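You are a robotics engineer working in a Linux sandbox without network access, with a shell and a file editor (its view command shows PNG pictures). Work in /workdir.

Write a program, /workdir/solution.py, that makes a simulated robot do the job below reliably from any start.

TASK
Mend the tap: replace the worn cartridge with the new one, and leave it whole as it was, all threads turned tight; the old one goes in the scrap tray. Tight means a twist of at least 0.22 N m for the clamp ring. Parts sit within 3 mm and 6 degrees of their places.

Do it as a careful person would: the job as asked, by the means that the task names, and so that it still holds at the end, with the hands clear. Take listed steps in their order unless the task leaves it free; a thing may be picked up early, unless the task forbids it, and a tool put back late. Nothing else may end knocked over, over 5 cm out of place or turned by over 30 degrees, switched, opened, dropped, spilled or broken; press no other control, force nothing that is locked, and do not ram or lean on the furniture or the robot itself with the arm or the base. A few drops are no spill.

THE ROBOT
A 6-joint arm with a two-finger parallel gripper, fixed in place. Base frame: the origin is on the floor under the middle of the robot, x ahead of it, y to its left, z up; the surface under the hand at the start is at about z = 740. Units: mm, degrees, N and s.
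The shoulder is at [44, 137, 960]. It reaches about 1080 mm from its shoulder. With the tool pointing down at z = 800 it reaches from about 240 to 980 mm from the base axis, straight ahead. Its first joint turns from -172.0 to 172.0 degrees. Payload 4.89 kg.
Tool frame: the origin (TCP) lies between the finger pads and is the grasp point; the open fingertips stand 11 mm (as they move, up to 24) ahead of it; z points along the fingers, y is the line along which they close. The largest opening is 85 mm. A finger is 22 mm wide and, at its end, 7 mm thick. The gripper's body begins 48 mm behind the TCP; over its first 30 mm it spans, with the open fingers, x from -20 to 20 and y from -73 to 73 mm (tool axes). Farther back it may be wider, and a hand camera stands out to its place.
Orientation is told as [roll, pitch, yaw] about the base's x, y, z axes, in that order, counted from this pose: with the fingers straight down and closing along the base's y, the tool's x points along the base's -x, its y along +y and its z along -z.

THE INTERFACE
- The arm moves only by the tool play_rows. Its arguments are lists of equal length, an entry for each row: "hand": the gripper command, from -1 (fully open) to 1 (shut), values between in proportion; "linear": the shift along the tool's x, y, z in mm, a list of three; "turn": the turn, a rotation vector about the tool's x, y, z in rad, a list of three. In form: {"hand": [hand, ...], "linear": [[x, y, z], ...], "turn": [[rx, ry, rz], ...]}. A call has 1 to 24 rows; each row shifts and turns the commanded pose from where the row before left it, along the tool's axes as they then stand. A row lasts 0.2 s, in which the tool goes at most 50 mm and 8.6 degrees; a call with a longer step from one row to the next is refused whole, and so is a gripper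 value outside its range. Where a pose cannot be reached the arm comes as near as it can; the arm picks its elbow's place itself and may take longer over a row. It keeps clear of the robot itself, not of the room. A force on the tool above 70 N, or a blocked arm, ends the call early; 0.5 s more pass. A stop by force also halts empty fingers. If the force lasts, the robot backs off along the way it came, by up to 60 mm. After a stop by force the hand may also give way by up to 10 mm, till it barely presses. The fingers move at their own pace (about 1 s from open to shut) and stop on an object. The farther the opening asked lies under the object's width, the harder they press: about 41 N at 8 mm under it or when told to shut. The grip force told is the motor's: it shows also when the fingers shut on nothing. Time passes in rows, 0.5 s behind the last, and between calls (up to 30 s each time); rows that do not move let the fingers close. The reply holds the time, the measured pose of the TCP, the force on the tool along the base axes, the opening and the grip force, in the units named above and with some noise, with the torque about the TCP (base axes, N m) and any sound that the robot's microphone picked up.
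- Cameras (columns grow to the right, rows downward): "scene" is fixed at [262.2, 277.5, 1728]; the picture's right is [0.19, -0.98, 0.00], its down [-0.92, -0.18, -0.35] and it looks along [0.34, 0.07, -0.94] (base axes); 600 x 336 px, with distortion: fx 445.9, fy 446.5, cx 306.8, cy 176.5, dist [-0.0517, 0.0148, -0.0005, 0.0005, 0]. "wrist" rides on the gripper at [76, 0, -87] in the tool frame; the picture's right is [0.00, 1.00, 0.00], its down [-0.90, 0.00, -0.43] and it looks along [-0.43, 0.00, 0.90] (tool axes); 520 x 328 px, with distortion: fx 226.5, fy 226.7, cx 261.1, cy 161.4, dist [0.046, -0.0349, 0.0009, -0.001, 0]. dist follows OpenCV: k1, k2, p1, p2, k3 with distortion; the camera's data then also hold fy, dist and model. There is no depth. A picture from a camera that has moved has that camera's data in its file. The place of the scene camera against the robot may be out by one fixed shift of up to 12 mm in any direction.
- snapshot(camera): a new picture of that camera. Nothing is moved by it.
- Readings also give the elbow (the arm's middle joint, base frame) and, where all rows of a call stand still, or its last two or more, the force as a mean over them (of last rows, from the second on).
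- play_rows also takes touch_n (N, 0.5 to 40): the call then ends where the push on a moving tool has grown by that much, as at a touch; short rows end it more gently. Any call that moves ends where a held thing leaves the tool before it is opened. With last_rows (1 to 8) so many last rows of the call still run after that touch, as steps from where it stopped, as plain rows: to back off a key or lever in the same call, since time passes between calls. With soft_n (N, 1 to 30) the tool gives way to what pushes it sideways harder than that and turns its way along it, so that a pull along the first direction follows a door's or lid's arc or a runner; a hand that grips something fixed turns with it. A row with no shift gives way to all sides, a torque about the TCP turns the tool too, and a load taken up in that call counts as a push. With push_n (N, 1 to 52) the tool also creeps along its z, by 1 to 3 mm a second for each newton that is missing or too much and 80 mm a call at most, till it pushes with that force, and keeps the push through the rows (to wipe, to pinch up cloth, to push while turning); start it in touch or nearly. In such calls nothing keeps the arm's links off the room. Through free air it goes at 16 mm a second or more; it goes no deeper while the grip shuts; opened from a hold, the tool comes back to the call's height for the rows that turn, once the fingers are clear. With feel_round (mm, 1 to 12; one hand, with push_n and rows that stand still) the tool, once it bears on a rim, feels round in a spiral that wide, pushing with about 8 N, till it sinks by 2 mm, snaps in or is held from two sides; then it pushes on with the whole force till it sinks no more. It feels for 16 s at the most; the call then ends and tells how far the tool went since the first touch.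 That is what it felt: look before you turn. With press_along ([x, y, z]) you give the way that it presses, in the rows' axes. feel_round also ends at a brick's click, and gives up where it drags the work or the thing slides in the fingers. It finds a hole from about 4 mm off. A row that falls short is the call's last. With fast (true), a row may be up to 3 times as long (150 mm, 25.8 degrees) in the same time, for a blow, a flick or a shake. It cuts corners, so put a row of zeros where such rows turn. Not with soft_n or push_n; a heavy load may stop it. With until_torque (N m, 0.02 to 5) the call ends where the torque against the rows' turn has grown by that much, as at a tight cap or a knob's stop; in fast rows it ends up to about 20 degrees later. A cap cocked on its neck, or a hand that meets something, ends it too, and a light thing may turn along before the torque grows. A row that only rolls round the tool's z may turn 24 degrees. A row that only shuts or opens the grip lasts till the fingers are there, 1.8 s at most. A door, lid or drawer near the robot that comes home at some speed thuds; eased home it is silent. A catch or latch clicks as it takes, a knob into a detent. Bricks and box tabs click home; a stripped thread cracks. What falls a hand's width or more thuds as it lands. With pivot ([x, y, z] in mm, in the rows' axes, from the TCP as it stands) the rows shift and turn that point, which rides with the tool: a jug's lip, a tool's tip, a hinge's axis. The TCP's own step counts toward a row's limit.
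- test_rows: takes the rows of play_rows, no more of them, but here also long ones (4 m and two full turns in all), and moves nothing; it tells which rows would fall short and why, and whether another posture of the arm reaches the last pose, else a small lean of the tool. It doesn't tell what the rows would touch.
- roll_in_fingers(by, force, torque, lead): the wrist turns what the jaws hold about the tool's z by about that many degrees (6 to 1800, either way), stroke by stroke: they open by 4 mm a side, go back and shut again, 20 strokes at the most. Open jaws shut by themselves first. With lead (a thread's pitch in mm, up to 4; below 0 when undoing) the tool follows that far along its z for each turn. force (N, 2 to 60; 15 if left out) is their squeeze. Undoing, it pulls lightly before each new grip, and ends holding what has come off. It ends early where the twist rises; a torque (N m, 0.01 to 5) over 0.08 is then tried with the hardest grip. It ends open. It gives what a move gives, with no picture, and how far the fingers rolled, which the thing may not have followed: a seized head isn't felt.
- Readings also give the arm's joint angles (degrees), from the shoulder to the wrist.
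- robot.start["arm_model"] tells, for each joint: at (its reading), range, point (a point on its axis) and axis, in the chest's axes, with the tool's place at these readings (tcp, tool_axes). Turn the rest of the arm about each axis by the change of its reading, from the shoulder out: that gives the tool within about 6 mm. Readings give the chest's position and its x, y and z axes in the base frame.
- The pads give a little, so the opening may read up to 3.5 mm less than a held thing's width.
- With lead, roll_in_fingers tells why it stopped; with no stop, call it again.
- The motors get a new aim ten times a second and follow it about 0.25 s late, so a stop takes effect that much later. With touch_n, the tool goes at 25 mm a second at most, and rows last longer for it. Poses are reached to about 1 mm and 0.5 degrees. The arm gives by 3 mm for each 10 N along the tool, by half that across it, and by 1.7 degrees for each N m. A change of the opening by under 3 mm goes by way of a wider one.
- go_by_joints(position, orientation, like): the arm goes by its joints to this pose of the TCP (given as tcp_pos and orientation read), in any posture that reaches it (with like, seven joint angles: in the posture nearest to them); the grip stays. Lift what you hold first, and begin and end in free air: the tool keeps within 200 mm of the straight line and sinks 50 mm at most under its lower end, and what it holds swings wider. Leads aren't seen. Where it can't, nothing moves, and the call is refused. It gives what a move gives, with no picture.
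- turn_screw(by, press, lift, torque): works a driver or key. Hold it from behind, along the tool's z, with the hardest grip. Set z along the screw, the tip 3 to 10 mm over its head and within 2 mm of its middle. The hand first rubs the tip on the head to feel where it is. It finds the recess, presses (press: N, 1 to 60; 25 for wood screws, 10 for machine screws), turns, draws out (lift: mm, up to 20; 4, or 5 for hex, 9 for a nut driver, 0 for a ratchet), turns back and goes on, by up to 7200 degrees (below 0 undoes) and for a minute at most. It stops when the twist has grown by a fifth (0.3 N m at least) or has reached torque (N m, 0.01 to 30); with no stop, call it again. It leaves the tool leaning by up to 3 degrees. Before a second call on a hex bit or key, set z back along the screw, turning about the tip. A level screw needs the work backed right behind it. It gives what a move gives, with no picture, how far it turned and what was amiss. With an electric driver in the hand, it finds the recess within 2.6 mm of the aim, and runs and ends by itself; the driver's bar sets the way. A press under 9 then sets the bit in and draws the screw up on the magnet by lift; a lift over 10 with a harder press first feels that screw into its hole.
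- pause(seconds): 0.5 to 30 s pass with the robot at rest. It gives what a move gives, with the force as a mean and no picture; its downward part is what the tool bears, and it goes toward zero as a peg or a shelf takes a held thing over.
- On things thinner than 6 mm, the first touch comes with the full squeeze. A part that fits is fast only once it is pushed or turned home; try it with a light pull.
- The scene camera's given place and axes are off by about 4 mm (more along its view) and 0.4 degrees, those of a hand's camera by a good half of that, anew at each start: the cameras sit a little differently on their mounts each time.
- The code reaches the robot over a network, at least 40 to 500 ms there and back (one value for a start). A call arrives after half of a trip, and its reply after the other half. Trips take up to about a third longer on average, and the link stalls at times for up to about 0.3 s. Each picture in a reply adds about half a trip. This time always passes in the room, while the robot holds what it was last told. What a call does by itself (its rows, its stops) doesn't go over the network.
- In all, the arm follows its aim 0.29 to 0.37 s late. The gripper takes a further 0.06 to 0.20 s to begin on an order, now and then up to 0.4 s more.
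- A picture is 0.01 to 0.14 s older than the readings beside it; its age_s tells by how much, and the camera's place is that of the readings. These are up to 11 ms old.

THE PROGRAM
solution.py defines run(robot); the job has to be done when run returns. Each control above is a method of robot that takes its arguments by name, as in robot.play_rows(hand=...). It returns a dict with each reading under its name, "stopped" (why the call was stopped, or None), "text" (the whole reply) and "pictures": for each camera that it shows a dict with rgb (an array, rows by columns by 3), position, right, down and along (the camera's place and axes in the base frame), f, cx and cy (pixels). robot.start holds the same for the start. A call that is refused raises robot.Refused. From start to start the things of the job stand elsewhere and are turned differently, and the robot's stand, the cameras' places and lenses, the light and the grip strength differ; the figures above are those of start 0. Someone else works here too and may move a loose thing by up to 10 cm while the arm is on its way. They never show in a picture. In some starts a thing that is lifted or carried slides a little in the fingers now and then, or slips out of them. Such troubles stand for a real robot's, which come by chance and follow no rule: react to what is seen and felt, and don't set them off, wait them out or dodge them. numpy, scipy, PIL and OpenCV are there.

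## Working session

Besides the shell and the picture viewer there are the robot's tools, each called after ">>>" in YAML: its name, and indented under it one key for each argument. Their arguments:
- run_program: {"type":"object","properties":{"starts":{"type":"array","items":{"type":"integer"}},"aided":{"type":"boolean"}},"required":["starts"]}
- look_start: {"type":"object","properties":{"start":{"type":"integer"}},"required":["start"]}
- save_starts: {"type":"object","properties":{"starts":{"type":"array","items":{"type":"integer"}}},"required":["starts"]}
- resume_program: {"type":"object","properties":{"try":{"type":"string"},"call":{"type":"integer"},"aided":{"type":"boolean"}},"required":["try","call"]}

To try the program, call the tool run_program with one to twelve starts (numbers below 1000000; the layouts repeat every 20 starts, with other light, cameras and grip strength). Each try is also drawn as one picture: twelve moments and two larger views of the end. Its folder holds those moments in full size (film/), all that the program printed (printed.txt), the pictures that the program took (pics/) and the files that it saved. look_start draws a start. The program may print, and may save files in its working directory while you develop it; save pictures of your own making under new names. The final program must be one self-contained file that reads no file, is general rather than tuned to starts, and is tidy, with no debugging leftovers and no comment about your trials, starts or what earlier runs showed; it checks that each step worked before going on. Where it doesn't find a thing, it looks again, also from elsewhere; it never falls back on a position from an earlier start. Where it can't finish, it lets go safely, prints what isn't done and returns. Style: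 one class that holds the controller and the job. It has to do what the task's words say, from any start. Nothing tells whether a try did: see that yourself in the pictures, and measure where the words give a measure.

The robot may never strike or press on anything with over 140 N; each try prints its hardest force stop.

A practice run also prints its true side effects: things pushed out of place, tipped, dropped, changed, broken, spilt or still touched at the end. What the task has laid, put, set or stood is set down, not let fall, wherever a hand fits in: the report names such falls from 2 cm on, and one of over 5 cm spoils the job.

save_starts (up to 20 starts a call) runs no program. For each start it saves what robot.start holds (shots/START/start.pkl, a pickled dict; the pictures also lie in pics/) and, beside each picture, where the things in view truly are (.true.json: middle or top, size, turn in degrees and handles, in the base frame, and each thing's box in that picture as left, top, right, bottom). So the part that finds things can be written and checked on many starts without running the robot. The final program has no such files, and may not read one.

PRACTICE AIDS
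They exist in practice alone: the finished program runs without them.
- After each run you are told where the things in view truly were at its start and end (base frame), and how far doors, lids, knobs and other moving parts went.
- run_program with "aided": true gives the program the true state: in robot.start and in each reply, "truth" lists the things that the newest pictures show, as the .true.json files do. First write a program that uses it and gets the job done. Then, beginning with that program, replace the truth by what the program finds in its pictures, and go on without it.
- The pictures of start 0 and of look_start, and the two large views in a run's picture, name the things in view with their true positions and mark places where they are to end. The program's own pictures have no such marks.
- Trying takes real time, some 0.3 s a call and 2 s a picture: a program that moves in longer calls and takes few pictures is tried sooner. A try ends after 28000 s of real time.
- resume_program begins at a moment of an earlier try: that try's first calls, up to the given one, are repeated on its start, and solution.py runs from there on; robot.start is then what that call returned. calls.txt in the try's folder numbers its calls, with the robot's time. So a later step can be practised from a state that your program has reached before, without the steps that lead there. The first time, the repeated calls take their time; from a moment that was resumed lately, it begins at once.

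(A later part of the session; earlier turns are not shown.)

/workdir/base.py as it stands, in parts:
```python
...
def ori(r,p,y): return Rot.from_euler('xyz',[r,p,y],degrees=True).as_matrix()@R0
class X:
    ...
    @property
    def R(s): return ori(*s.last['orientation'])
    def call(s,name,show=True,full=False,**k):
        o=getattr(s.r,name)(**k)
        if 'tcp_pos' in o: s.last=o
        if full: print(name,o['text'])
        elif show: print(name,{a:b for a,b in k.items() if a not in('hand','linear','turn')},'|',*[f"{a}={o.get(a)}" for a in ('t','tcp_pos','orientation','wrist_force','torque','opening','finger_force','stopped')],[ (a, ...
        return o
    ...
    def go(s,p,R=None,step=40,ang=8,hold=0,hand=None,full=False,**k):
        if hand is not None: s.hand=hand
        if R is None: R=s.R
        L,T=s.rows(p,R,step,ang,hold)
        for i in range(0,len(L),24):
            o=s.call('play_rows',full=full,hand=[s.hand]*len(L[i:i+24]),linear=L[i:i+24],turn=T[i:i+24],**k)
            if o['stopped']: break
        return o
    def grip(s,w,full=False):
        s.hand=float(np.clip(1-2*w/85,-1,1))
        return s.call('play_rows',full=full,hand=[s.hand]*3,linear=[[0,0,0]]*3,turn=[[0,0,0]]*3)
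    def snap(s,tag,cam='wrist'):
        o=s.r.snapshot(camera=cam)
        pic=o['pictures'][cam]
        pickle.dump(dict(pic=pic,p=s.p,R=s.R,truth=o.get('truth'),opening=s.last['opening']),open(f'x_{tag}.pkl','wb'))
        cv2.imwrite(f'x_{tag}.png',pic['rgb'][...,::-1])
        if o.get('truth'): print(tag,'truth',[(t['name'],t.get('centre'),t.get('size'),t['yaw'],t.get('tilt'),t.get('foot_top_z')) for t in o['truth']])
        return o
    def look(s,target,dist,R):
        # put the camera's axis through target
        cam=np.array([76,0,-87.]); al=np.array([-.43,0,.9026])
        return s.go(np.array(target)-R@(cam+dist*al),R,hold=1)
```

```bash
cd /workdir; ls runs/002_start0 runs/002_start0/*/; cut -c1-420 runs/002_start0/printed.txt | grep -v truth | head -70; cat runs/002_start0/calls.txt | cut -c1-200 | head -20
cat > mont.py <<'E'
import sys,cv2,numpy as np
out=sys.argv[1]; c=int(sys.argv[2]); sc=float(sys.argv[3]); fs=sys.argv[4:]
l=[cv2.imread(f) for f in fs]
h,w=l[0].shape[:2]
l=[cv2.resize(i,(int(w*sc),int(h*sc)),interpolation=cv2.INTER_CUBIC) for i in l]
for i,f in zip(l,fs): cv2.putText(i,f.split('/')[-1],(5,15),0,.5,(0,255,255),1)
while len(l)%c: l.append(np.zeros_like(l[0]))
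cv2.imwrite(out,np.vstack([np.hstack(l[i:i+c]) for i in range(0,len(l),c)]))
E
python3 mont.py v/m.png 3 1.2 runs/002_start0/x_a[1-9].png
```

```text
runs/002_start0:
calls.txt
film
film.png
pics
printed.txt
solution.py
x_a0.pkl
x_a0.png
x_a1.pkl
x_a1.png
x_a2.pkl
x_a2.png
x_a3.pkl
x_a3.png
x_a4.pkl
x_a4.png
x_a5.pkl
x_a5.png
x_a6.pkl
x_a6.png
x_a7.pkl
x_a7.png
x_a8.pkl
x_a8.png
x_a9.pkl
x_a9.png

runs/002_start0/film/:
00_0s.png
01_6s.png
02_6s.png
03_11s.png
04_11s.png
05_18s.png
06_18s.png
07_24s.png
08_24s.png
09_29s.png
10_29s.png
11_33s.png

runs/002_start0/pics/:
000_scene.json
000_scene.png
000_wrist.json
000_wrist.png
002_wrist.json
002_wrist.png
004_wrist.json
004_wrist.png
007_wrist.json
007_wrist.png
011_wrist.json
011_wrist.png
014_wrist.json
014_wrist.png
017_wrist.json
017_wrist.png
020_wrist.json
020_wrist.png
023_wrist.json
023_wrist.png
026_wrist.json
026_wrist.png
030_wrist.json
030_wrist.png
[{'name': 'new cartridge', 'centre': [598.0, 253.0, 773.0], 'size': [35.0, 35.0, 66.0], 'yaw': -26.0, 'tilt': 0, 'foot_top_z': [740.0, 806.0]}, {'name': 'dome cover', 'centre': [580.0, 450.0, 837.0], 'size': [56.0, 56.0, 33.0], 'yaw': -90.0, 'tilt': 0, 'foot_top_z': [820.0, 853.0]}, {'name': 'tap lever', 'centre': [546.0, 450.0, 874.0], 'size': [42.0, 109.0, 26.0], 'yaw': -90.0, 'tilt': 0, 'foot_top_z': [861.0, 887.0
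play_rows t: 2.1
tcp_pos: [579.9, 400.9, 1049.8]
orientation: [-0.2, 0.1, 0.0]
wrist_force: [0.2, 0.2, -0.6]
torque: [-0.02, 0.01, 0.01]
opening: 85.4
finger_force: 0.1
joint angles: [25.9, 21.6, 0.0, 77.6, 99.1, 90.1, 25.9]
elbow: [198.4, 73.8, 1354.5]
joints allow a turn about the tool's z of: [150.0, -200.0]
chest position: [0.1, 0.1, 960.2]
chest axes: [[1.0, 0.0001, 0.0], [-0.0001, 1.0, 0.0], [0.0, 0.0, 1.0]]
play_rows {} | t=3.9 tcp_pos=[561.0, 450.3, 952.3] orientation=[0.2, -0.2, 0.0] wrist_force=[0.0, -0.2, -1.8] torque=[-0.06, 0.02, -0.04] opening=85.4 finger_force=0.1 stopped=None [("joints allow a turn about the tool's z of", [140.0, -200.0])] []
play_rows {} | t=5.9 tcp_pos=[611.0, 449.2, 919.0] orientation=[-0.1, 24.9, 0.0] wrist_force=[0.8, 0.0, 0.6] torque=[-0.01, 0.01, 0.0] opening=85.4 finger_force=0.1 stopped=None [("joints allow a turn about the tool's z of", [150.0, -190.0])] []
play_rows {} | t=9.2 tcp_pos=[580.8, 450.1, 999.7] orientation=[0.1, -0.3, 90.0] wrist_force=[0.1, -1.0, -0.4] torque=[0.02, -0.01, 0.04] opening=85.4 finger_force=0.2 stopped=None [("joints allow a turn about the tool's z of", [230.0, -110.0])] []
play_rows {} | t=11.0 tcp_pos=[579.8, 369.4, 933.5] orientation=[0.0, -29.9, 90.1] wrist_force=[-0.9, -0.5, -0.8] torque=[0.01, -0.04, -0.01] opening=85.4 finger_force=0.1 stopped=None [("joints allow a turn about the tool's z of", [250.0, -100.0])] []
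play_rows {} | t=14.3 tcp_pos=[579.6, 449.5, 998.8] orientation=[-0.3, 0.0, -0.2] wrist_force=[0.0, -0.2, 1.1] torque=[-0.01, -0.02, 0.01] opening=85.4 finger_force=0.1 stopped=None [("joints allow a turn about the tool's z of", [140.0, -200.0])] []
play_rows {} | t=15.9 tcp_pos=[600.8, 400.7, 1050.3] orientation=[0.1, -24.6, -0.1] wrist_force=[0.2, -0.5, 0.2] torque=[0.02, -0.02, 0.0] opening=85.4 finger_force=0.0 stopped=None [("joints allow a turn about the tool's z of", [140.0, -200.0])] []
play_rows {} | t=17.6 tcp_pos=[701.0, 440.2, 980.1] orientation=[0.1, -25.0, -0.1] wrist_force=[-0.2, -0.8, 0.0] torque=[0.0, -0.03, -0.01] opening=85.4 finger_force=0.0 stopped=None [("joints allow a turn about the tool's z of", [150.0, -200.0])] []
play_rows {} | t=20.0 tcp_pos=[597.6, 252.5, 950.2] orientation=[0.0, -0.4, 0.2] wrist_force=[0.5, -0.4, 0.3] torque=[0.0, 0.02, -0.01] opening=85.4 finger_force=0.0 stopped=None [("joints allow a turn about the tool's z of", [160.0, -180.0])] []
play_rows {} | t=21.8 tcp_pos=[609.3, 252.7, 828.3] orientation=[0.0, 0.0, 0.2] wrist_force=[0.0, 0.1, -1.0] torque=[0.01, 0.01, 0.01] opening=85.4 finger_force=0.1 stopped=None [("joints allow a turn about the tool's z of", [160.0, -180.0])] []
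play_rows {} | t=23.7 tcp_pos=[628.9, 253.1, 828.8] orientation=[0.0, 25.1, -0.2] wrist_force=[0.4, 0.4, 0.5] torque=[-0.01, -0.03, 0.04] opening=85.4 finger_force=0.0 stopped=None [("joints allow a turn about the tool's z of", [160.0, -180.0])] []
play_rows {} | t=25.5 tcp_pos=[540.6, 253.1, 899.4] orientation=[0.2, 0.0, -0.2] wrist_force=[0.9, -0.7, -0.3] torque=[-0.02, -0.01, 0.0] opening=85.4 finger_force=0.1 stopped=None [("joints allow a turn about the tool's z of", [160.0, -180.0])] []
play_rows {} | t=27.4 tcp_pos=[579.7, 253.3, 826.8] orientation=[-0.1, -34.9, 0.2] wrist_force=[0.9, -0.6, -0.3] torque=[0.01, 0.04, 0.0] opening=85.4 finger_force=0.1 stopped=None [("joints allow a turn about the tool's z of", [160.0, -180.0])] []
play_rows {} | t=29.4 tcp_pos=[539.5, 253.3, 900.2] orientation=[-0.2, -0.2, 0.3] wrist_force=[0.1, 0.2, -0.7] torque=[0.01, 0.02, 0.02] opening=85.4 finger_force=0.0 stopped=None [("joints allow a turn about the tool's z of", [160.0, -180.0])] []
play_rows {} | t=31.1 tcp_pos=[597.0, 252.5, 784.4] orientation=[0.1, 0.2, -0.2] wrist_force=[0.3, 0.7, -0.2] torque=[-0.02, 0.0, 0.01] opening=85.4 finger_force=0.0 stopped=None [("joints allow a turn about the tool's z of", [160.0, -180.0])] []
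play_rows {} | t=32.7 tcp_pos=[598.9, 253.0, 901.5] orientation=[0.1, 0.1, -0.2] wrist_force=[-0.1, 0.1, 0.6] torque=[-0.04, -0.01, 0.02] opening=85.4 finger_force=0.1 stopped=None [("joints allow a turn about the tool's z of", [160.0, -180.0])] []
1 2.1 s play_rows
2 2.3 s snapshot
3 3.9 s play_rows
4 4.0 s snapshot
5 5.9 s play_rows
6 6.0 s snapshot
7 9.2 s play_rows
8 11.0 s play_rows
9 11.1 s snapshot
10 14.3 s play_rows
11 15.9 s play_rows
12 16.0 s snapshot
13 17.6 s play_rows
14 17.7 s snapshot
15 20.0 s play_rows
16 21.8 s play_rows
17 21.9 s snapshot
18 23.7 s play_rows
19 23.8 s snapshot
20 25.5 s play_rows
```

View /workdir/v/m.png

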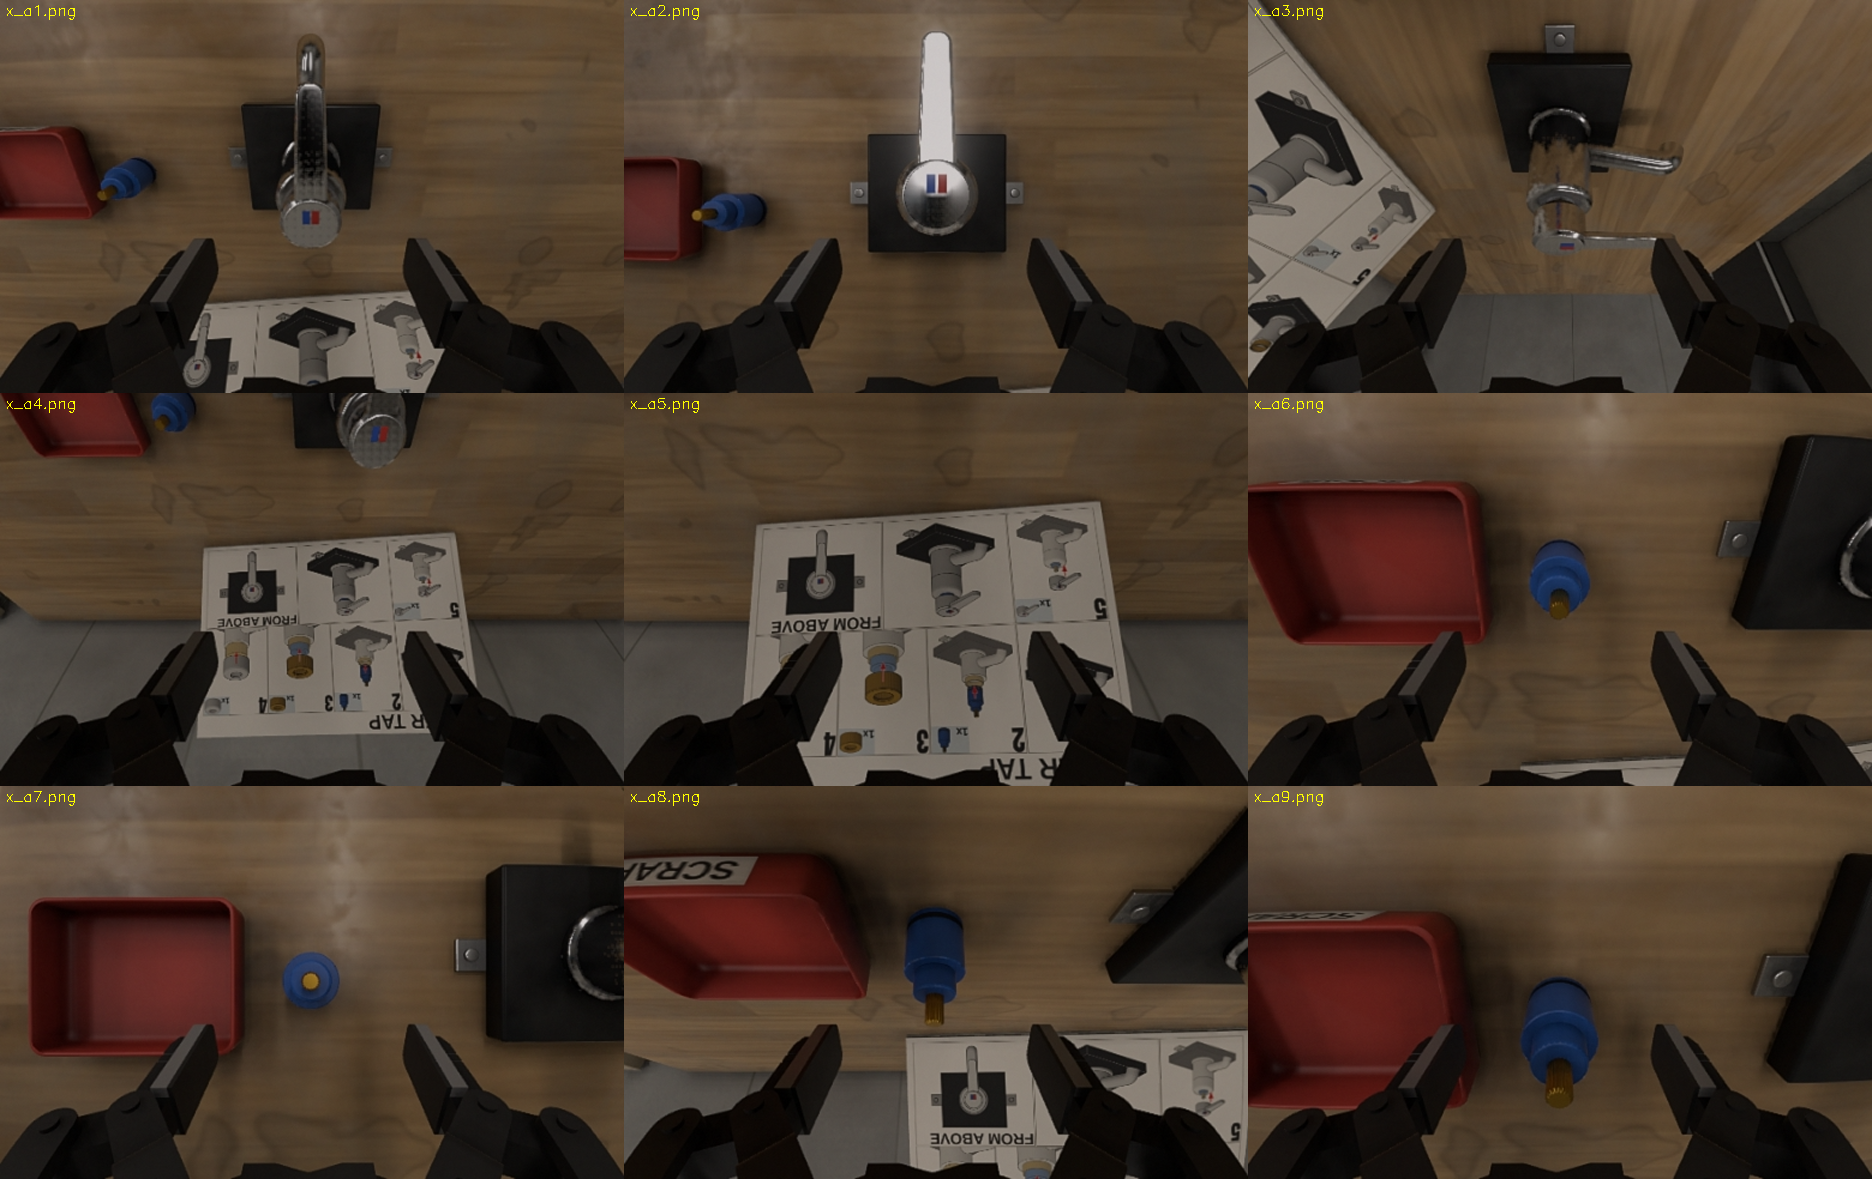

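```bash
cd /workdir; cat > crop.py <<'E'
import sys,cv2,numpy as np
# out scale cols  file:x0,y0,x1,y1 ...
out=sys.argv[1]; sc=float(sys.argv[2]); c=int(sys.argv[3]); l=[]
for a in sys.argv[4:]:
    f,b=a.split(':'); x0,y0,x1,y1=map(int,b.split(','))
    i=cv2.imread(f)[y0:y1,x0:x1].astype(float); i=(255*(i/255)**.75).astype(np.uint8)
    i=cv2.resize(i,None,fx=sc,fy=sc,interpolation=cv2.INTER_CUBIC); cv2.putText(i,f.split('/')[-1],(5,15),0,.5,(0,255,255),1); l.append(i)
H=max(i.shape[0] for i in l);W=max(i.shape[1] for i in l)
l=[np.pad(i,((0,H-i.shape[0]),(0,W-i.shape[1]),(0,0))) for i in l]
while len(l)%c: l.append(np.zeros_like(l[0]))
cv2.imwrite(out,np.vstack([np.hstack(l[i:i+c]) for i in range(0,len(l),c)]))
E
d=runs/002_start0; python3 crop.py v/m.png 4 3 $d/x_a3.png:220,80,370,230 $d/x_a8.png:190,80,340,230 $d/x_a9.png:190,140,340,290
```

```text
(no output)
```

View /workdir/v/m.png

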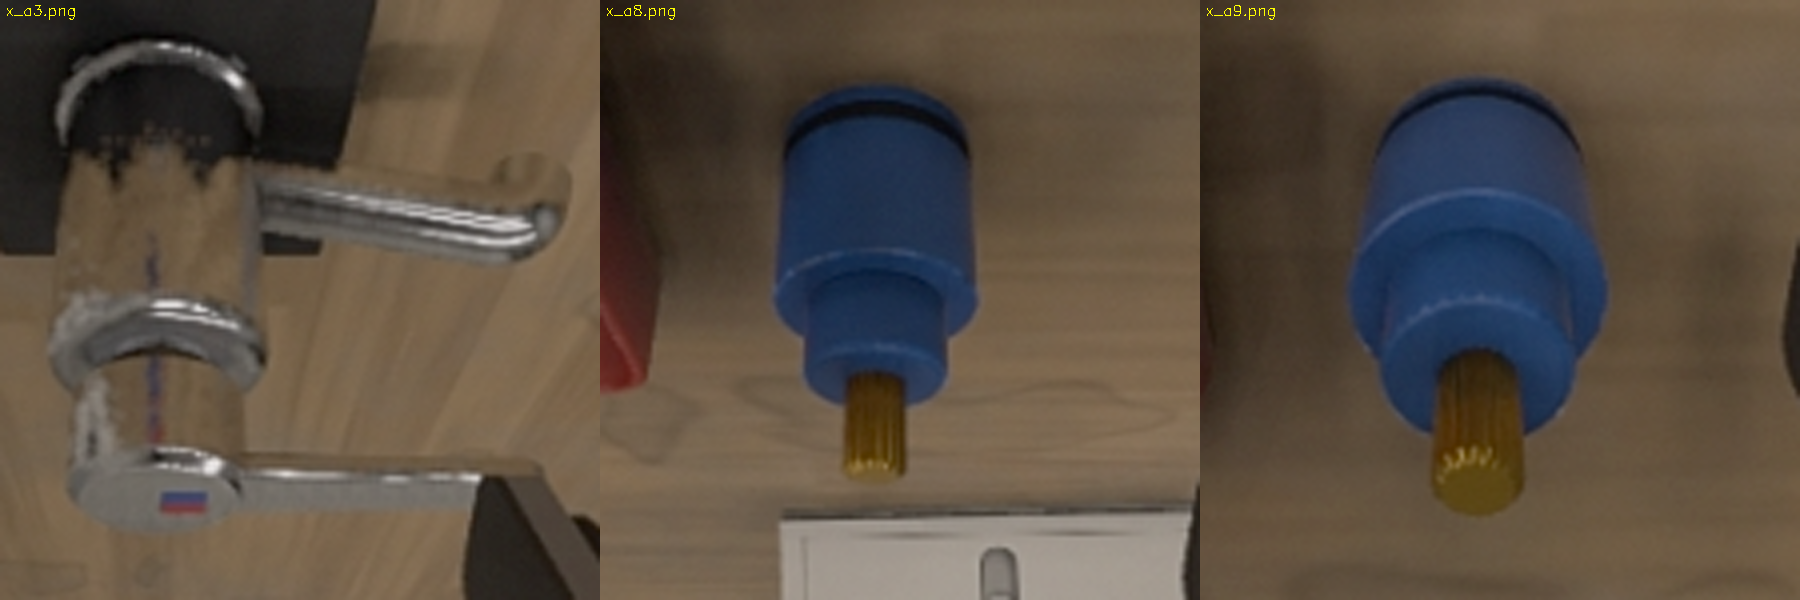

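```bash
cd /workdir; sed -i "s/'chest axes')\], list(o.get('pictures',{})))/'chest axes') and not a.startswith('joints allow')])/" base.py
sed -i "s/for t in o\['truth'\]\])/for t in o['truth'] if 'scrap' not in t['name'] and 'leaflet' not in t['name']])/" base.py
cat > e2.py <<'E'
def run(robot):
    x=X(robot); D=ori(0,0,0)
    x.go([580,450,930],D,hold=1)
    x.grip(60)
    x.go([580,450,882],D,step=20,hold=1,touch_n=10)
    x.grip(0,full=True); x.snap('b1')
    for i in range(6):
        x.go([580,450,884+3*i],D,step=1,hold=2)
    x.go([580,450,930],D,step=10,hold=3,full=True); x.snap('b2')
    x.go([580,600,930],D,hold=1)
    x.go([580,600,775],D,hold=1)
    x.go([580,600,750],D,step=2,touch_n=4,full=True); x.snap('b3')
    x.grip(60); x.snap('b4')
    x.go([580,600,930],D,hold=1); x.grip(85)
    x.look([580,450,850],170,ori(0,25,0)); x.snap('b5')
    x.go([580,450,900],D,hold=1); x.snap('b6')
    x.go([580,450,845],D,step=20,hold=1,touch_n=10)
    x.grip(0,full=True); x.snap('b7')
    for i in range(4):
        x.go([580,450,847+2*i],D,step=1,hold=2)
    x.snap('b8')
E
cat base.py e2.py > solution.py
```

```text
(no output)
```

>>> run_program:
  starts: [0]
  aided: true

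```text
start 0: the program ran to its end; ended at 53 s after 33 calls; force stops 0; side effects: mixer cover is still touched; picture: runs/003_start0/film.png
truly, at the start (base frame, mm): new cartridge middle [598.0, 253.0, 773.0], turned -26.0 degrees; dome cover middle [580.0, 450.0, 837.0], turned -90.0 degrees; tap lever middle [546.0, 450.0, 874.0], turned -90.0 degrees; mixer scrap top [595.0, 140.0, 744.0], turned -90.0 degrees; scrap tray middle [595.0, 140.0, 755.0], turned -90.0 degrees
truly, at the end (base frame, mm): new cartridge middle [592.0, 209.0, 773.0], turned 7.0 degrees; clamp ring middle [580.0, 450.0, 836.0], turned -90.0 degrees; dome cover middle [580.0, 449.0, 844.0], turned -90.0 degrees; tap lever middle [705.0, 194.0, 753.0], turned 161.0 degrees; worn cartridge middle [580.0, 450.0, 841.0], turned -90.0 degrees; tap leaflet middle [890.0, 431.0, 873.0], turned -85.0 degrees; scrap tray middle [594.0, 128.0, 755.0], turned -91.0 degrees
 [580.0, 450.0, 841.0], [35.0, 35.0, 66.0], -90.0, 0, [808.0, 874.0])]
play_rows {'touch_n': 10} | t=44.2 tcp_pos=[580.4, 449.5, 844.9] orientation=[-0.2, -0.1, 0.0] wrist_force=[-1.0, -0.2, 0.4] torque=[-0.02, -0.03, 0.01] opening=84.5 finger_force=0.2 stopped=None []
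play_rows t: 46.4
tcp_pos: [580.4, 450.0, 845.4]
orientation: [-0.1, -0.1, 0.0]
wrist_force: [0.3, 0.3, -0.1]
mean force: [-0.09, 0.47, 0.24]
torque: [-0.01, -0.01, 0.03]
opening: 56.1
finger_force: 40.3
joint angles: [29.7, 35.8, 0.0, 87.9, 123.7, 90.1, 29.6]
elbow: [274.2, 128.6, 1305.1]
joints allow a turn about the tool's z of: [140.0, -200.0]
chest position: [0.1, 0.1, 960.2]
chest axes: [[1.0, 0.0, 0.0], [0.0, 1.0, 0.0], [0.0, 0.0, 1.0]]
b7 truth [('new cartridge', [592.0, 209.0, 773.0], [35.0, 35.0, 66.0], 7.0, 54, [736.0, 810.0]), ('clamp ring', [580.0, 450.0, 836.0], [49.0, 49.0, 24.0], -90.0, 0, [824.0, 848.0]), ('dome cover', [580.0, 450.0, 837.0], [56.0, 56.0, 33.0], -90.0, 0, [820.0, 853.0]), ('tap lever', [705.0, 194.0, 753.0], [42.0, 109.0, 26.0], 161.0, 180, [740.0, 766.0]), ('worn cartridge', [580.0, 450.0, 841.0], [35.0, 35.0, 66.0], -90.0, 0, [808.0, 874.0])]
play_rows {} | t=48.1 tcp_pos=[580.4, 450.0, 845.4] orientation=[-0.1, -0.1, 0.0] wrist_force=[0.2, 3.5, -1.8] torque=[0.01, -0.01, -0.04] opening=56.1 finger_force=39.2 stopped=None [('mean force', [0.09, 3.47, -2.25])]
play_rows {} | t=50.1 tcp_pos=[579.6, 449.8, 849.8] orientation=[-0.1, -0.1, 0.0] wrist_force=[0.1, 1.0, -0.3] torque=[0.03, 0.02, -0.01] opening=56.1 finger_force=39.6 stopped=None [('mean force', [0.19, -0.03, -0.61]), ('heard', 'pop')]
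play_rows {} | t=51.6 tcp_pos=[579.4, 450.1, 851.2] orientation=[0.2, 0.3, 0.0] wrist_force=[-0.3, -0.9, -0.1] torque=[0.0, 0.0, 0.03] opening=56.1 finger_force=40.0 stopped=None [('mean force', [0.36, -0.02, 0.09])]
play_rows {} | t=53.2 tcp_pos=[580.7, 449.2, 853.0] orientation=[0.2, 0.3, 0.0] wrist_force=[-0.8, 1.2, -0.4] torque=[-0.01, 0.0, 0.02] opening=56.1 finger_force=39.8 stopped=None [('mean force', [-0.38, 0.66, -0.38])]
b8 truth [('new cartridge', [592.0, 209.0, 773.0], [35.0, 35.0, 66.0], 7.0, 54, [736.0, 810.0]), ('clamp ring', [580.0, 450.0, 836.0], [49.0, 49.0, 24.0], -90.0, 0, [824.0, 848.0]), ('dome cover', [580.0, 449.0, 844.0], [56.0, 56.0, 33.0], -90.0, 0, [828.0, 861.0]), ('tap lever', [705.0, 194.0, 753.0], [42.0, 109.0, 26.0], 161.0, 180, [740.0, 766.0]), ('worn cartridge', [580.0, 450.0, 841.0], [35.0, 35.0, 66.0], -90.0, 0, [808.0, 874.0])]
```

```bash
cd /workdir; d=$(ls -d runs/* | tail -1); grep -v -E "^(joint|elbow|chest)" $d/printed.txt | cut -c1-500; python3 mont.py v/m.png 3 1.2 $d/x_b[1-9].png
```

```text
play_rows {} | t=2.8 tcp_pos=[579.8, 450.3, 931.1] orientation=[-0.1, 0.0, 0.0] wrist_force=[0.2, 0.1, -0.2] torque=[0.02, -0.01, -0.02] opening=85.4 finger_force=0.0 stopped=None []
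play_rows {} | t=4.5 tcp_pos=[579.9, 450.1, 931.2] orientation=[0.0, 0.0, 0.0] wrist_force=[0.1, -0.4, -0.2] torque=[0.01, 0.01, -0.01] opening=60.5 finger_force=0.1 stopped=None [('mean force', [-0.07, -0.04, -0.03])]
play_rows {'touch_n': 10} | t=7.5 tcp_pos=[580.0, 450.0, 882.0] orientation=[0.0, 0.0, 0.0] wrist_force=[-0.5, 0.0, -0.2] torque=[-0.07, -0.06, 0.02] opening=60.5 finger_force=0.1 stopped=None []
play_rows t: 9.4
tcp_pos: [580.0, 450.0, 882.1]
orientation: [0.0, 0.0, 0.0]
wrist_force: [0.1, -0.5, -0.5]
mean force: [0.01, 0.2, 0.18]
torque: [0.0, 0.0, 0.01]
opening: 41.9
finger_force: 39.9
b1 truth [('new cartridge', [598.0, 253.0, 773.0], [35.0, 35.0, 66.0], -26.0, 0, [740.0, 806.0]), ('dome cover', [580.0, 450.0, 837.0], [56.0, 56.0, 33.0], -90.0, 0, [820.0, 853.0]), ('tap lever', [546.0, 450.0, 874.0], [42.0, 109.0, 26.0], -90.0, 0, [861.0, 887.0])]
play_rows {} | t=11.2 tcp_pos=[580.0, 450.0, 882.1] orientation=[0.0, 0.0, 0.0] wrist_force=[0.2, -0.1, -2.1] torque=[0.0, 0.01, -0.02] opening=41.9 finger_force=40.0 stopped=None [('mean force', [0.11, 0.09, -2.67])]
play_rows {} | t=13.4 tcp_pos=[580.2, 450.1, 887.2] orientation=[0.0, 0.0, 0.0] wrist_force=[-0.4, 0.3, -1.8] torque=[-0.04, -0.03, 0.02] opening=41.9 finger_force=40.0 stopped=None [('mean force', [0.29, -0.18, -1.02]), ('heard', 'pop')]
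play_rows {} | t=15.1 tcp_pos=[580.3, 450.2, 890.3] orientation=[0.0, 0.0, 0.0] wrist_force=[0.3, 0.4, -1.0] torque=[-0.02, -0.04, 0.0] opening=41.9 finger_force=39.3 stopped=None [('mean force', [0.04, 0.31, -1.41])]
play_rows {} | t=16.9 tcp_pos=[580.1, 450.2, 893.2] orientation=[0.0, 0.0, 0.0] wrist_force=[0.3, 0.0, -1.3] torque=[-0.05, 0.0, 0.06] opening=41.9 finger_force=40.0 stopped=None [('mean force', [0.09, 0.04, -0.65])]
play_rows {} | t=18.7 tcp_pos=[579.7, 448.9, 895.5] orientation=[0.0, 0.0, 0.0] wrist_force=[0.2, 0.5, -0.3] torque=[0.01, 0.0, 0.0] opening=41.9 finger_force=39.2 stopped=None [('mean force', [-0.38, -0.04, -0.89])]
play_rows {} | t=20.6 tcp_pos=[580.0, 450.3, 899.4] orientation=[0.0, 0.0, 0.0] wrist_force=[0.0, -0.3, -1.0] torque=[0.03, -0.01, 0.02] opening=41.9 finger_force=39.9 stopped=None [('mean force', [-0.05, -0.03, -1.0])]
play_rows t: 22.9
tcp_pos: [579.8, 450.2, 930.7]
orientation: [0.1, -0.1, 0.0]
wrist_force: [0.7, -0.1, 0.4]
mean force: [-0.11, -0.16, -0.19]
torque: [0.0, 0.0, -0.03]
opening: 0.0
finger_force: 30.2
stopped in row 7: the held thing left the tool; the commanded pose is now the measured one
b2 truth [('new cartridge', [592.0, 209.0, 773.0], [35.0, 35.0, 66.0], 7.0, 54, [736.0, 810.0]), ('dome cover', [580.0, 450.0, 837.0], [56.0, 56.0, 33.0], -90.0, 0, [820.0, 853.0]), ('tap lever', [705.0, 194.0, 753.0], [42.0, 109.0, 26.0], 161.0, 180, [740.0, 766.0]), ('worn cartridge', [580.0, 450.0, 841.0], [35.0, 35.0, 66.0], -90.0, 0, [808.0, 874.0])]
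play_rows {} | t=24.9 tcp_pos=[579.6, 600.0, 929.1] orientation=[0.0, -0.1, 0.0] wrist_force=[-0.5, 1.0, -0.4] torque=[0.02, -0.02, 0.01] opening=0.0 finger_force=30.4 stopped=None []
play_rows {} | t=26.6 tcp_pos=[579.3, 600.4, 775.2] orientation=[-0.1, 0.1, 0.0] wrist_force=[-0.4, -0.5, 0.1] torque=[0.01, 0.0, -0.05] opening=0.0 finger_force=30.3 stopped=None []
play_rows t: 29.1
tcp_pos: [580.4, 599.4, 763.7]
orientation: [-0.1, 0.1, 0.0]
wrist_force: [0.4, -0.5, 1.0]
torque: [0.02, -0.02, -0.02]
opening: 0.0
finger_force: 30.3
stopped in row 9: the force on the tool changed by as much as was asked; the commanded pose now lies on the row's line, as far along as the tool got
b3 truth [('new cartridge', [592.0, 209.0, 773.0], [35.0, 35.0, 66.0], 7.0, 54, [736.0, 810.0]), ('dome cover', [580.0, 450.0, 837.0], [56.0, 56.0, 33.0], -90.0, 0, [820.0, 853.0]), ('tap lever', [705.0, 194.0, 753.0], [42.0, 109.0, 26.0], 161.0, 180, [740.0, 766.0])]
play_rows {} | t=31.5 tcp_pos=[581.1, 599.9, 763.6] orientation=[-0.1, 0.1, 0.0] wrist_force=[-0.7, 1.0, -0.1] torque=[-0.03, 0.0, -0.04] opening=60.1 finger_force=0.0 stopped=None [('mean force', [0.03, -0.27, 0.25])]
b4 truth [('new cartridge', [592.0, 209.0, 773.0], [35.0, 35.0, 66.0], 7.0, 54, [736.0, 810.0]), ('dome cover', [580.0, 450.0, 837.0], [56.0, 56.0, 33.0], -90.0, 0, [820.0, 853.0]), ('tap lever', [705.0, 194.0, 753.0], [42.0, 109.0, 26.0], 161.0, 180, [740.0, 766.0])]
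play_rows {} | t=33.6 tcp_pos=[579.2, 599.3, 931.5] orientation=[0.0, -0.1, 0.0] wrist_force=[0.0, 0.4, 0.6] torque=[-0.03, 0.03, 0.01] opening=60.1 finger_force=0.0 stopped=None []
play_rows {} | t=35.4 tcp_pos=[579.2, 599.3, 931.4] orientation=[0.0, -0.1, 0.0] wrist_force=[-1.2, 0.8, -0.7] torque=[0.0, -0.02, 0.01] opening=84.5 finger_force=0.1 stopped=None [('mean force', [-0.06, 0.09, 0.2])]
play_rows {} | t=38.0 tcp_pos=[610.2, 450.5, 907.5] orientation=[0.0, 25.0, 0.0] wrist_force=[0.5, 1.0, 0.0] torque=[-0.03, 0.03, -0.01] opening=84.5 finger_force=0.0 stopped=None []
b5 truth [('new cartridge', [592.0, 209.0, 773.0], [35.0, 35.0, 66.0], 7.0, 54, [736.0, 810.0]), ('clamp ring', [580.0, 450.0, 836.0], [49.0, 49.0, 24.0], -90.0, 0, [824.0, 848.0]), ('dome cover', [580.0, 450.0, 837.0], [56.0, 56.0, 33.0], -90.0, 0, [820.0, 853.0]), ('tap lever', [705.0, 194.0, 753.0], [42.0, 109.0, 26.0], 161.0, 180, [740.0, 766.0]), ('worn cartridge', [580.0, 450.0, 841.0], [35.0, 35.0, 66.0], -90.0, 0, [808.0, 874.0])]
play_rows {} | t=40.9 tcp_pos=[580.2, 450.5, 899.6] orientation=[0.3, 0.0, 0.0] wrist_force=[0.3, 0.7, -0.2] torque=[-0.02, 0.0, 0.01] opening=84.5 finger_force=0.0 stopped=None []
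b6 truth [('new cartridge', [592.0, 209.0, 773.0], [35.0, 35.0, 66.0], 7.0, 54, [736.0, 810.0]), ('dome cover', [580.0, 450.0, 837.0], [56.0, 56.0, 33.0], -90.0, 0, [820.0, 853.0]), ('tap lever', [705.0, 194.0, 753.0], [42.0, 109.0, 26.0], 161.0, 180, [740.0, 766.0]), ('worn cartridge', [580.0, 450.0, 841.0], [35.0, 35.0, 66.0], -90.0, 0, [808.0, 874.0])]
play_rows {'touch_n': 10} | t=44.2 tcp_pos=[580.4, 449.5, 844.9] orientation=[-0.2, -0.1, 0.0] wrist_force=[-1.0, -0.2, 0.4] torque=[-0.02, -0.03, 0.01] opening=84.5 finger_force=0.2 stopped=None []
play_rows t: 46.4
tcp_pos: [580.4, 450.0, 845.4]
orientation: [-0.1, -0.1, 0.0]
wrist_force: [0.3, 0.3, -0.1]
mean force: [-0.09, 0.47, 0.24]
torque: [-0.01, -0.01, 0.03]
opening: 56.1
finger_force: 40.3
b7 truth [('new cartridge', [592.0, 209.0, 773.0], [35.0, 35.0, 66.0], 7.0, 54, [736.0, 810.0]), ('clamp ring', [580.0, 450.0, 836.0], [49.0, 49.0, 24.0], -90.0, 0, [824.0, 848.0]), ('dome cover', [580.0, 450.0, 837.0], [56.0, 56.0, 33.0], -90.0, 0, [820.0, 853.0]), ('tap lever', [705.0, 194.0, 753.0], [42.0, 109.0, 26.0], 161.0, 180, [740.0, 766.0]), ('worn cartridge', [580.0, 450.0, 841.0], [35.0, 35.0, 66.0], -90.0, 0, [808.0, 874.0])]
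play_rows {} | t=48.1 tcp_pos=[580.4, 450.0, 845.4] orientation=[-0.1, -0.1, 0.0] wrist_force=[0.2, 3.5, -1.8] torque=[0.01, -0.01, -0.04] opening=56.1 finger_force=39.2 stopped=None [('mean force', [0.09, 3.47, -2.25])]
play_rows {} | t=50.1 tcp_pos=[579.6, 449.8, 849.8] orientation=[-0.1, -0.1, 0.0] wrist_force=[0.1, 1.0, -0.3] torque=[0.03, 0.02, -0.01] opening=56.1 finger_force=39.6 stopped=None [('mean force', [0.19, -0.03, -0.61]), ('heard', 'pop')]
play_rows {} | t=51.6 tcp_pos=[579.4, 450.1, 851.2] orientation=[0.2, 0.3, 0.0] wrist_force=[-0.3, -0.9, -0.1] torque=[0.0, 0.0, 0.03] opening=56.1 finger_force=40.0 stopped=None [('mean force', [0.36, -0.02, 0.09])]
play_rows {} | t=53.2 tcp_pos=[580.7, 449.2, 853.0] orientation=[0.2, 0.3, 0.0] wrist_force=[-0.8, 1.2, -0.4] torque=[-0.01, 0.0, 0.02] opening=56.1 finger_force=39.8 stopped=None [('mean force', [-0.38, 0.66, -0.38])]
b8 truth [('new cartridge', [592.0, 209.0, 773.0], [35.0, 35.0, 66.0], 7.0, 54, [736.0, 810.0]), ('clamp ring', [580.0, 450.0, 836.0], [49.0, 49.0, 24.0], -90.0, 0, [824.0, 848.0]), ('dome cover', [580.0, 449.0, 844.0], [56.0, 56.0, 33.0], -90.0, 0, [828.0, 861.0]), ('tap lever', [705.0, 194.0, 753.0], [42.0, 109.0, 26.0], 161.0, 180, [740.0, 766.0]), ('worn cartridge', [580.0, 450.0, 841.0], [35.0, 35.0, 66.0], -90.0, 0, [808.0, 874.0])]
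```

View /workdir/v/m.png

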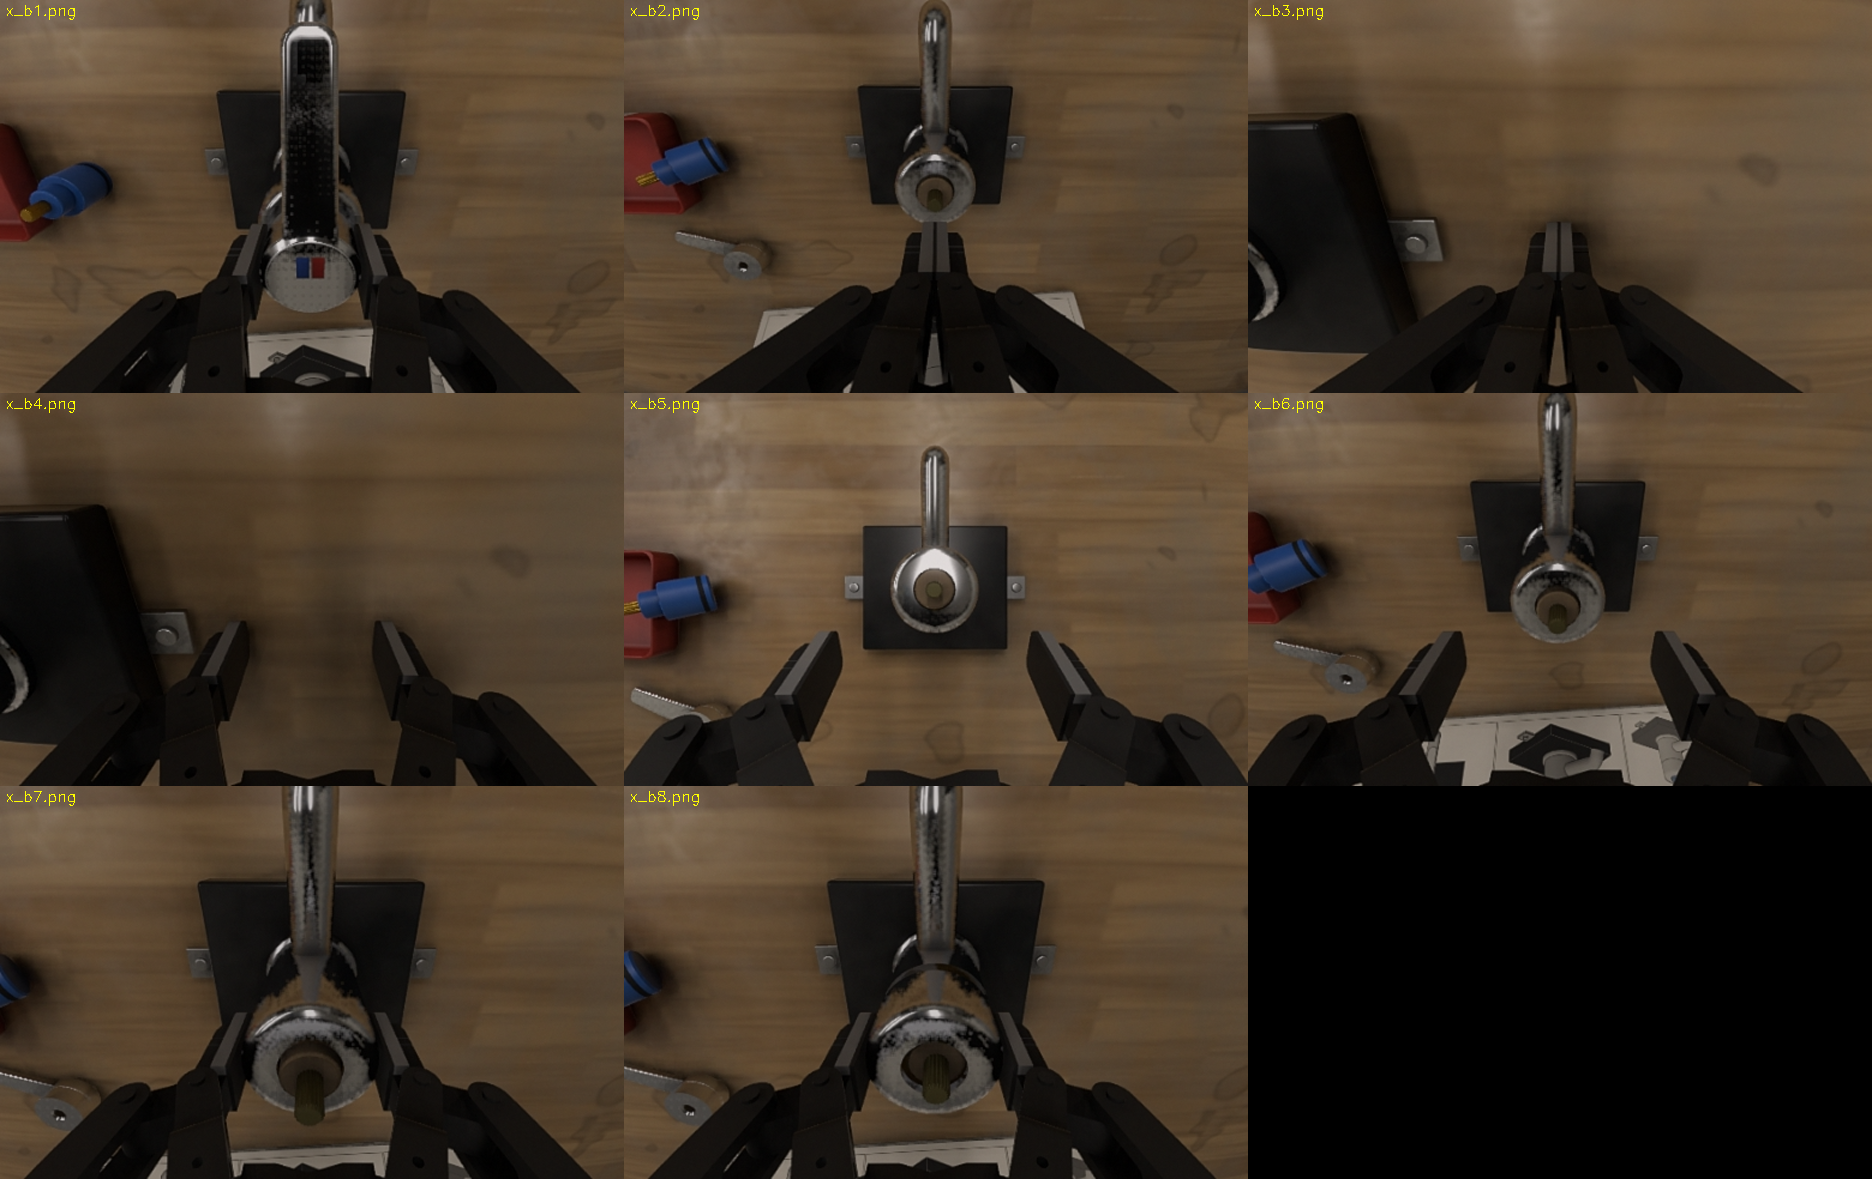

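View /workdir/runs/003_start0/film.png

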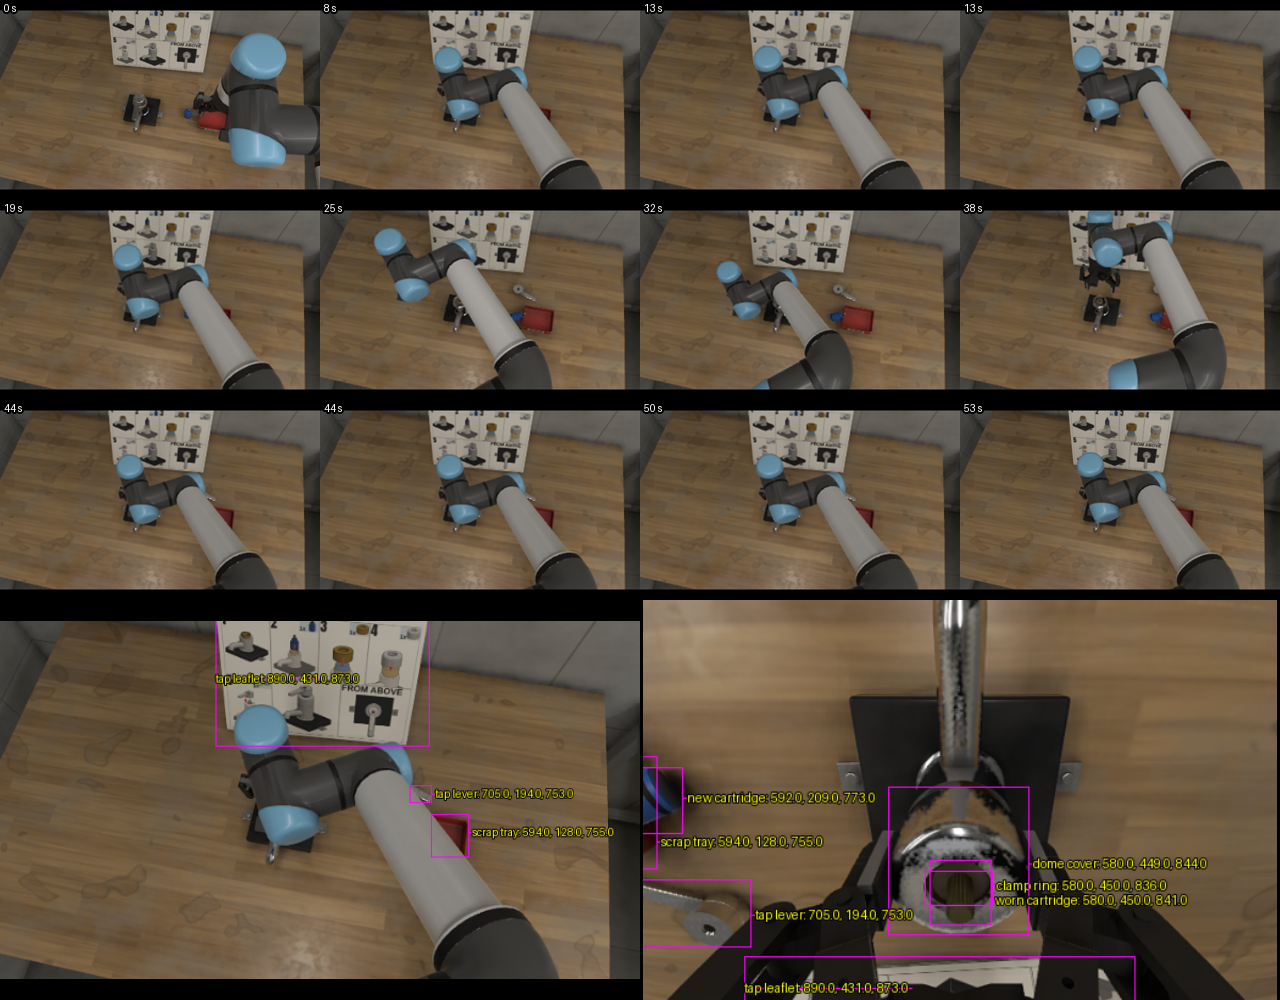

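```bash
cd /workdir; python3 - <<'E'
s=open('base.py').read()
a=s.index("        if full: print"); b=s.index("        return o\n    def rows")
s=s[:a]+'''        skip=('t','tcp_pos','orientation','wrist_force','torque','opening','finger_force','stopped','text','pictures','truth','joint angles','elbow','chest position','chest axes','mean force')
        ex=[l for l in o['text'].split('\\n') if not l.startswith(('t:','tcp_pos','orientation','wrist_force','torque:','opening','finger_force','joint','elbow','chest','mean force'))]
        if show: print(name[:9],{a:b for a,b in k.items() if a not in('hand','linear','turn')} or '',o.get('t'),o.get('tcp_pos'),o.get('orientation'),'F',o.get('mean force',o.get('wrist_force')),'T',o.get('torque'),'w',o.get('opening'),o.get('finger_force'),[e[:260] for e in ex] or '',[a for a in o if a not in skip and not a.startswith('joints')] or '')
'''+s[b:]
s=s.replace("(t['name'],t.get('centre'),t.get('size'),t['yaw'],t.get('tilt'),t.get('foot_top_z'))","(t['name'][:6],t.get('centre'),t['yaw'],t.get('tilt'))")
open('base.py','w').write(s)
E
cat > e3.py <<'E'
def run(robot):
    x=X(robot); D=ori(0,0,0); x.hand=1.
    x.go([580,450,905],D,step=10,hold=3); x.snap('c1')
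    x.go([580,600,905],D,hold=1)
    x.go([580,600,780],D,hold=1)
    x.go([580,600,750],D,step=2,touch_n=4); x.snap('c2')
    x.grip(75)
    x.go([580,600,900],D,hold=1); x.grip(85); x.snap('c3')
    x.look([580,450,850],170,ori(0,25,0)); x.snap('c4')
    x.go([580,450,900],D,hold=1); x.snap('c5')
    x.grip(65)
    x.go([580,450,847],D,step=20,hold=1,touch_n=10)
    x.grip(0); x.snap('c6')
    x.call('roll_in_fingers',by=-360,force=40,lead=-1.5); x.snap('c7')
    x.call('roll_in_fingers',by=-720,force=40,lead=-1.5); x.snap('c8')
E
cat base.py e3.py > solution.py
```

```text
(no output)
```

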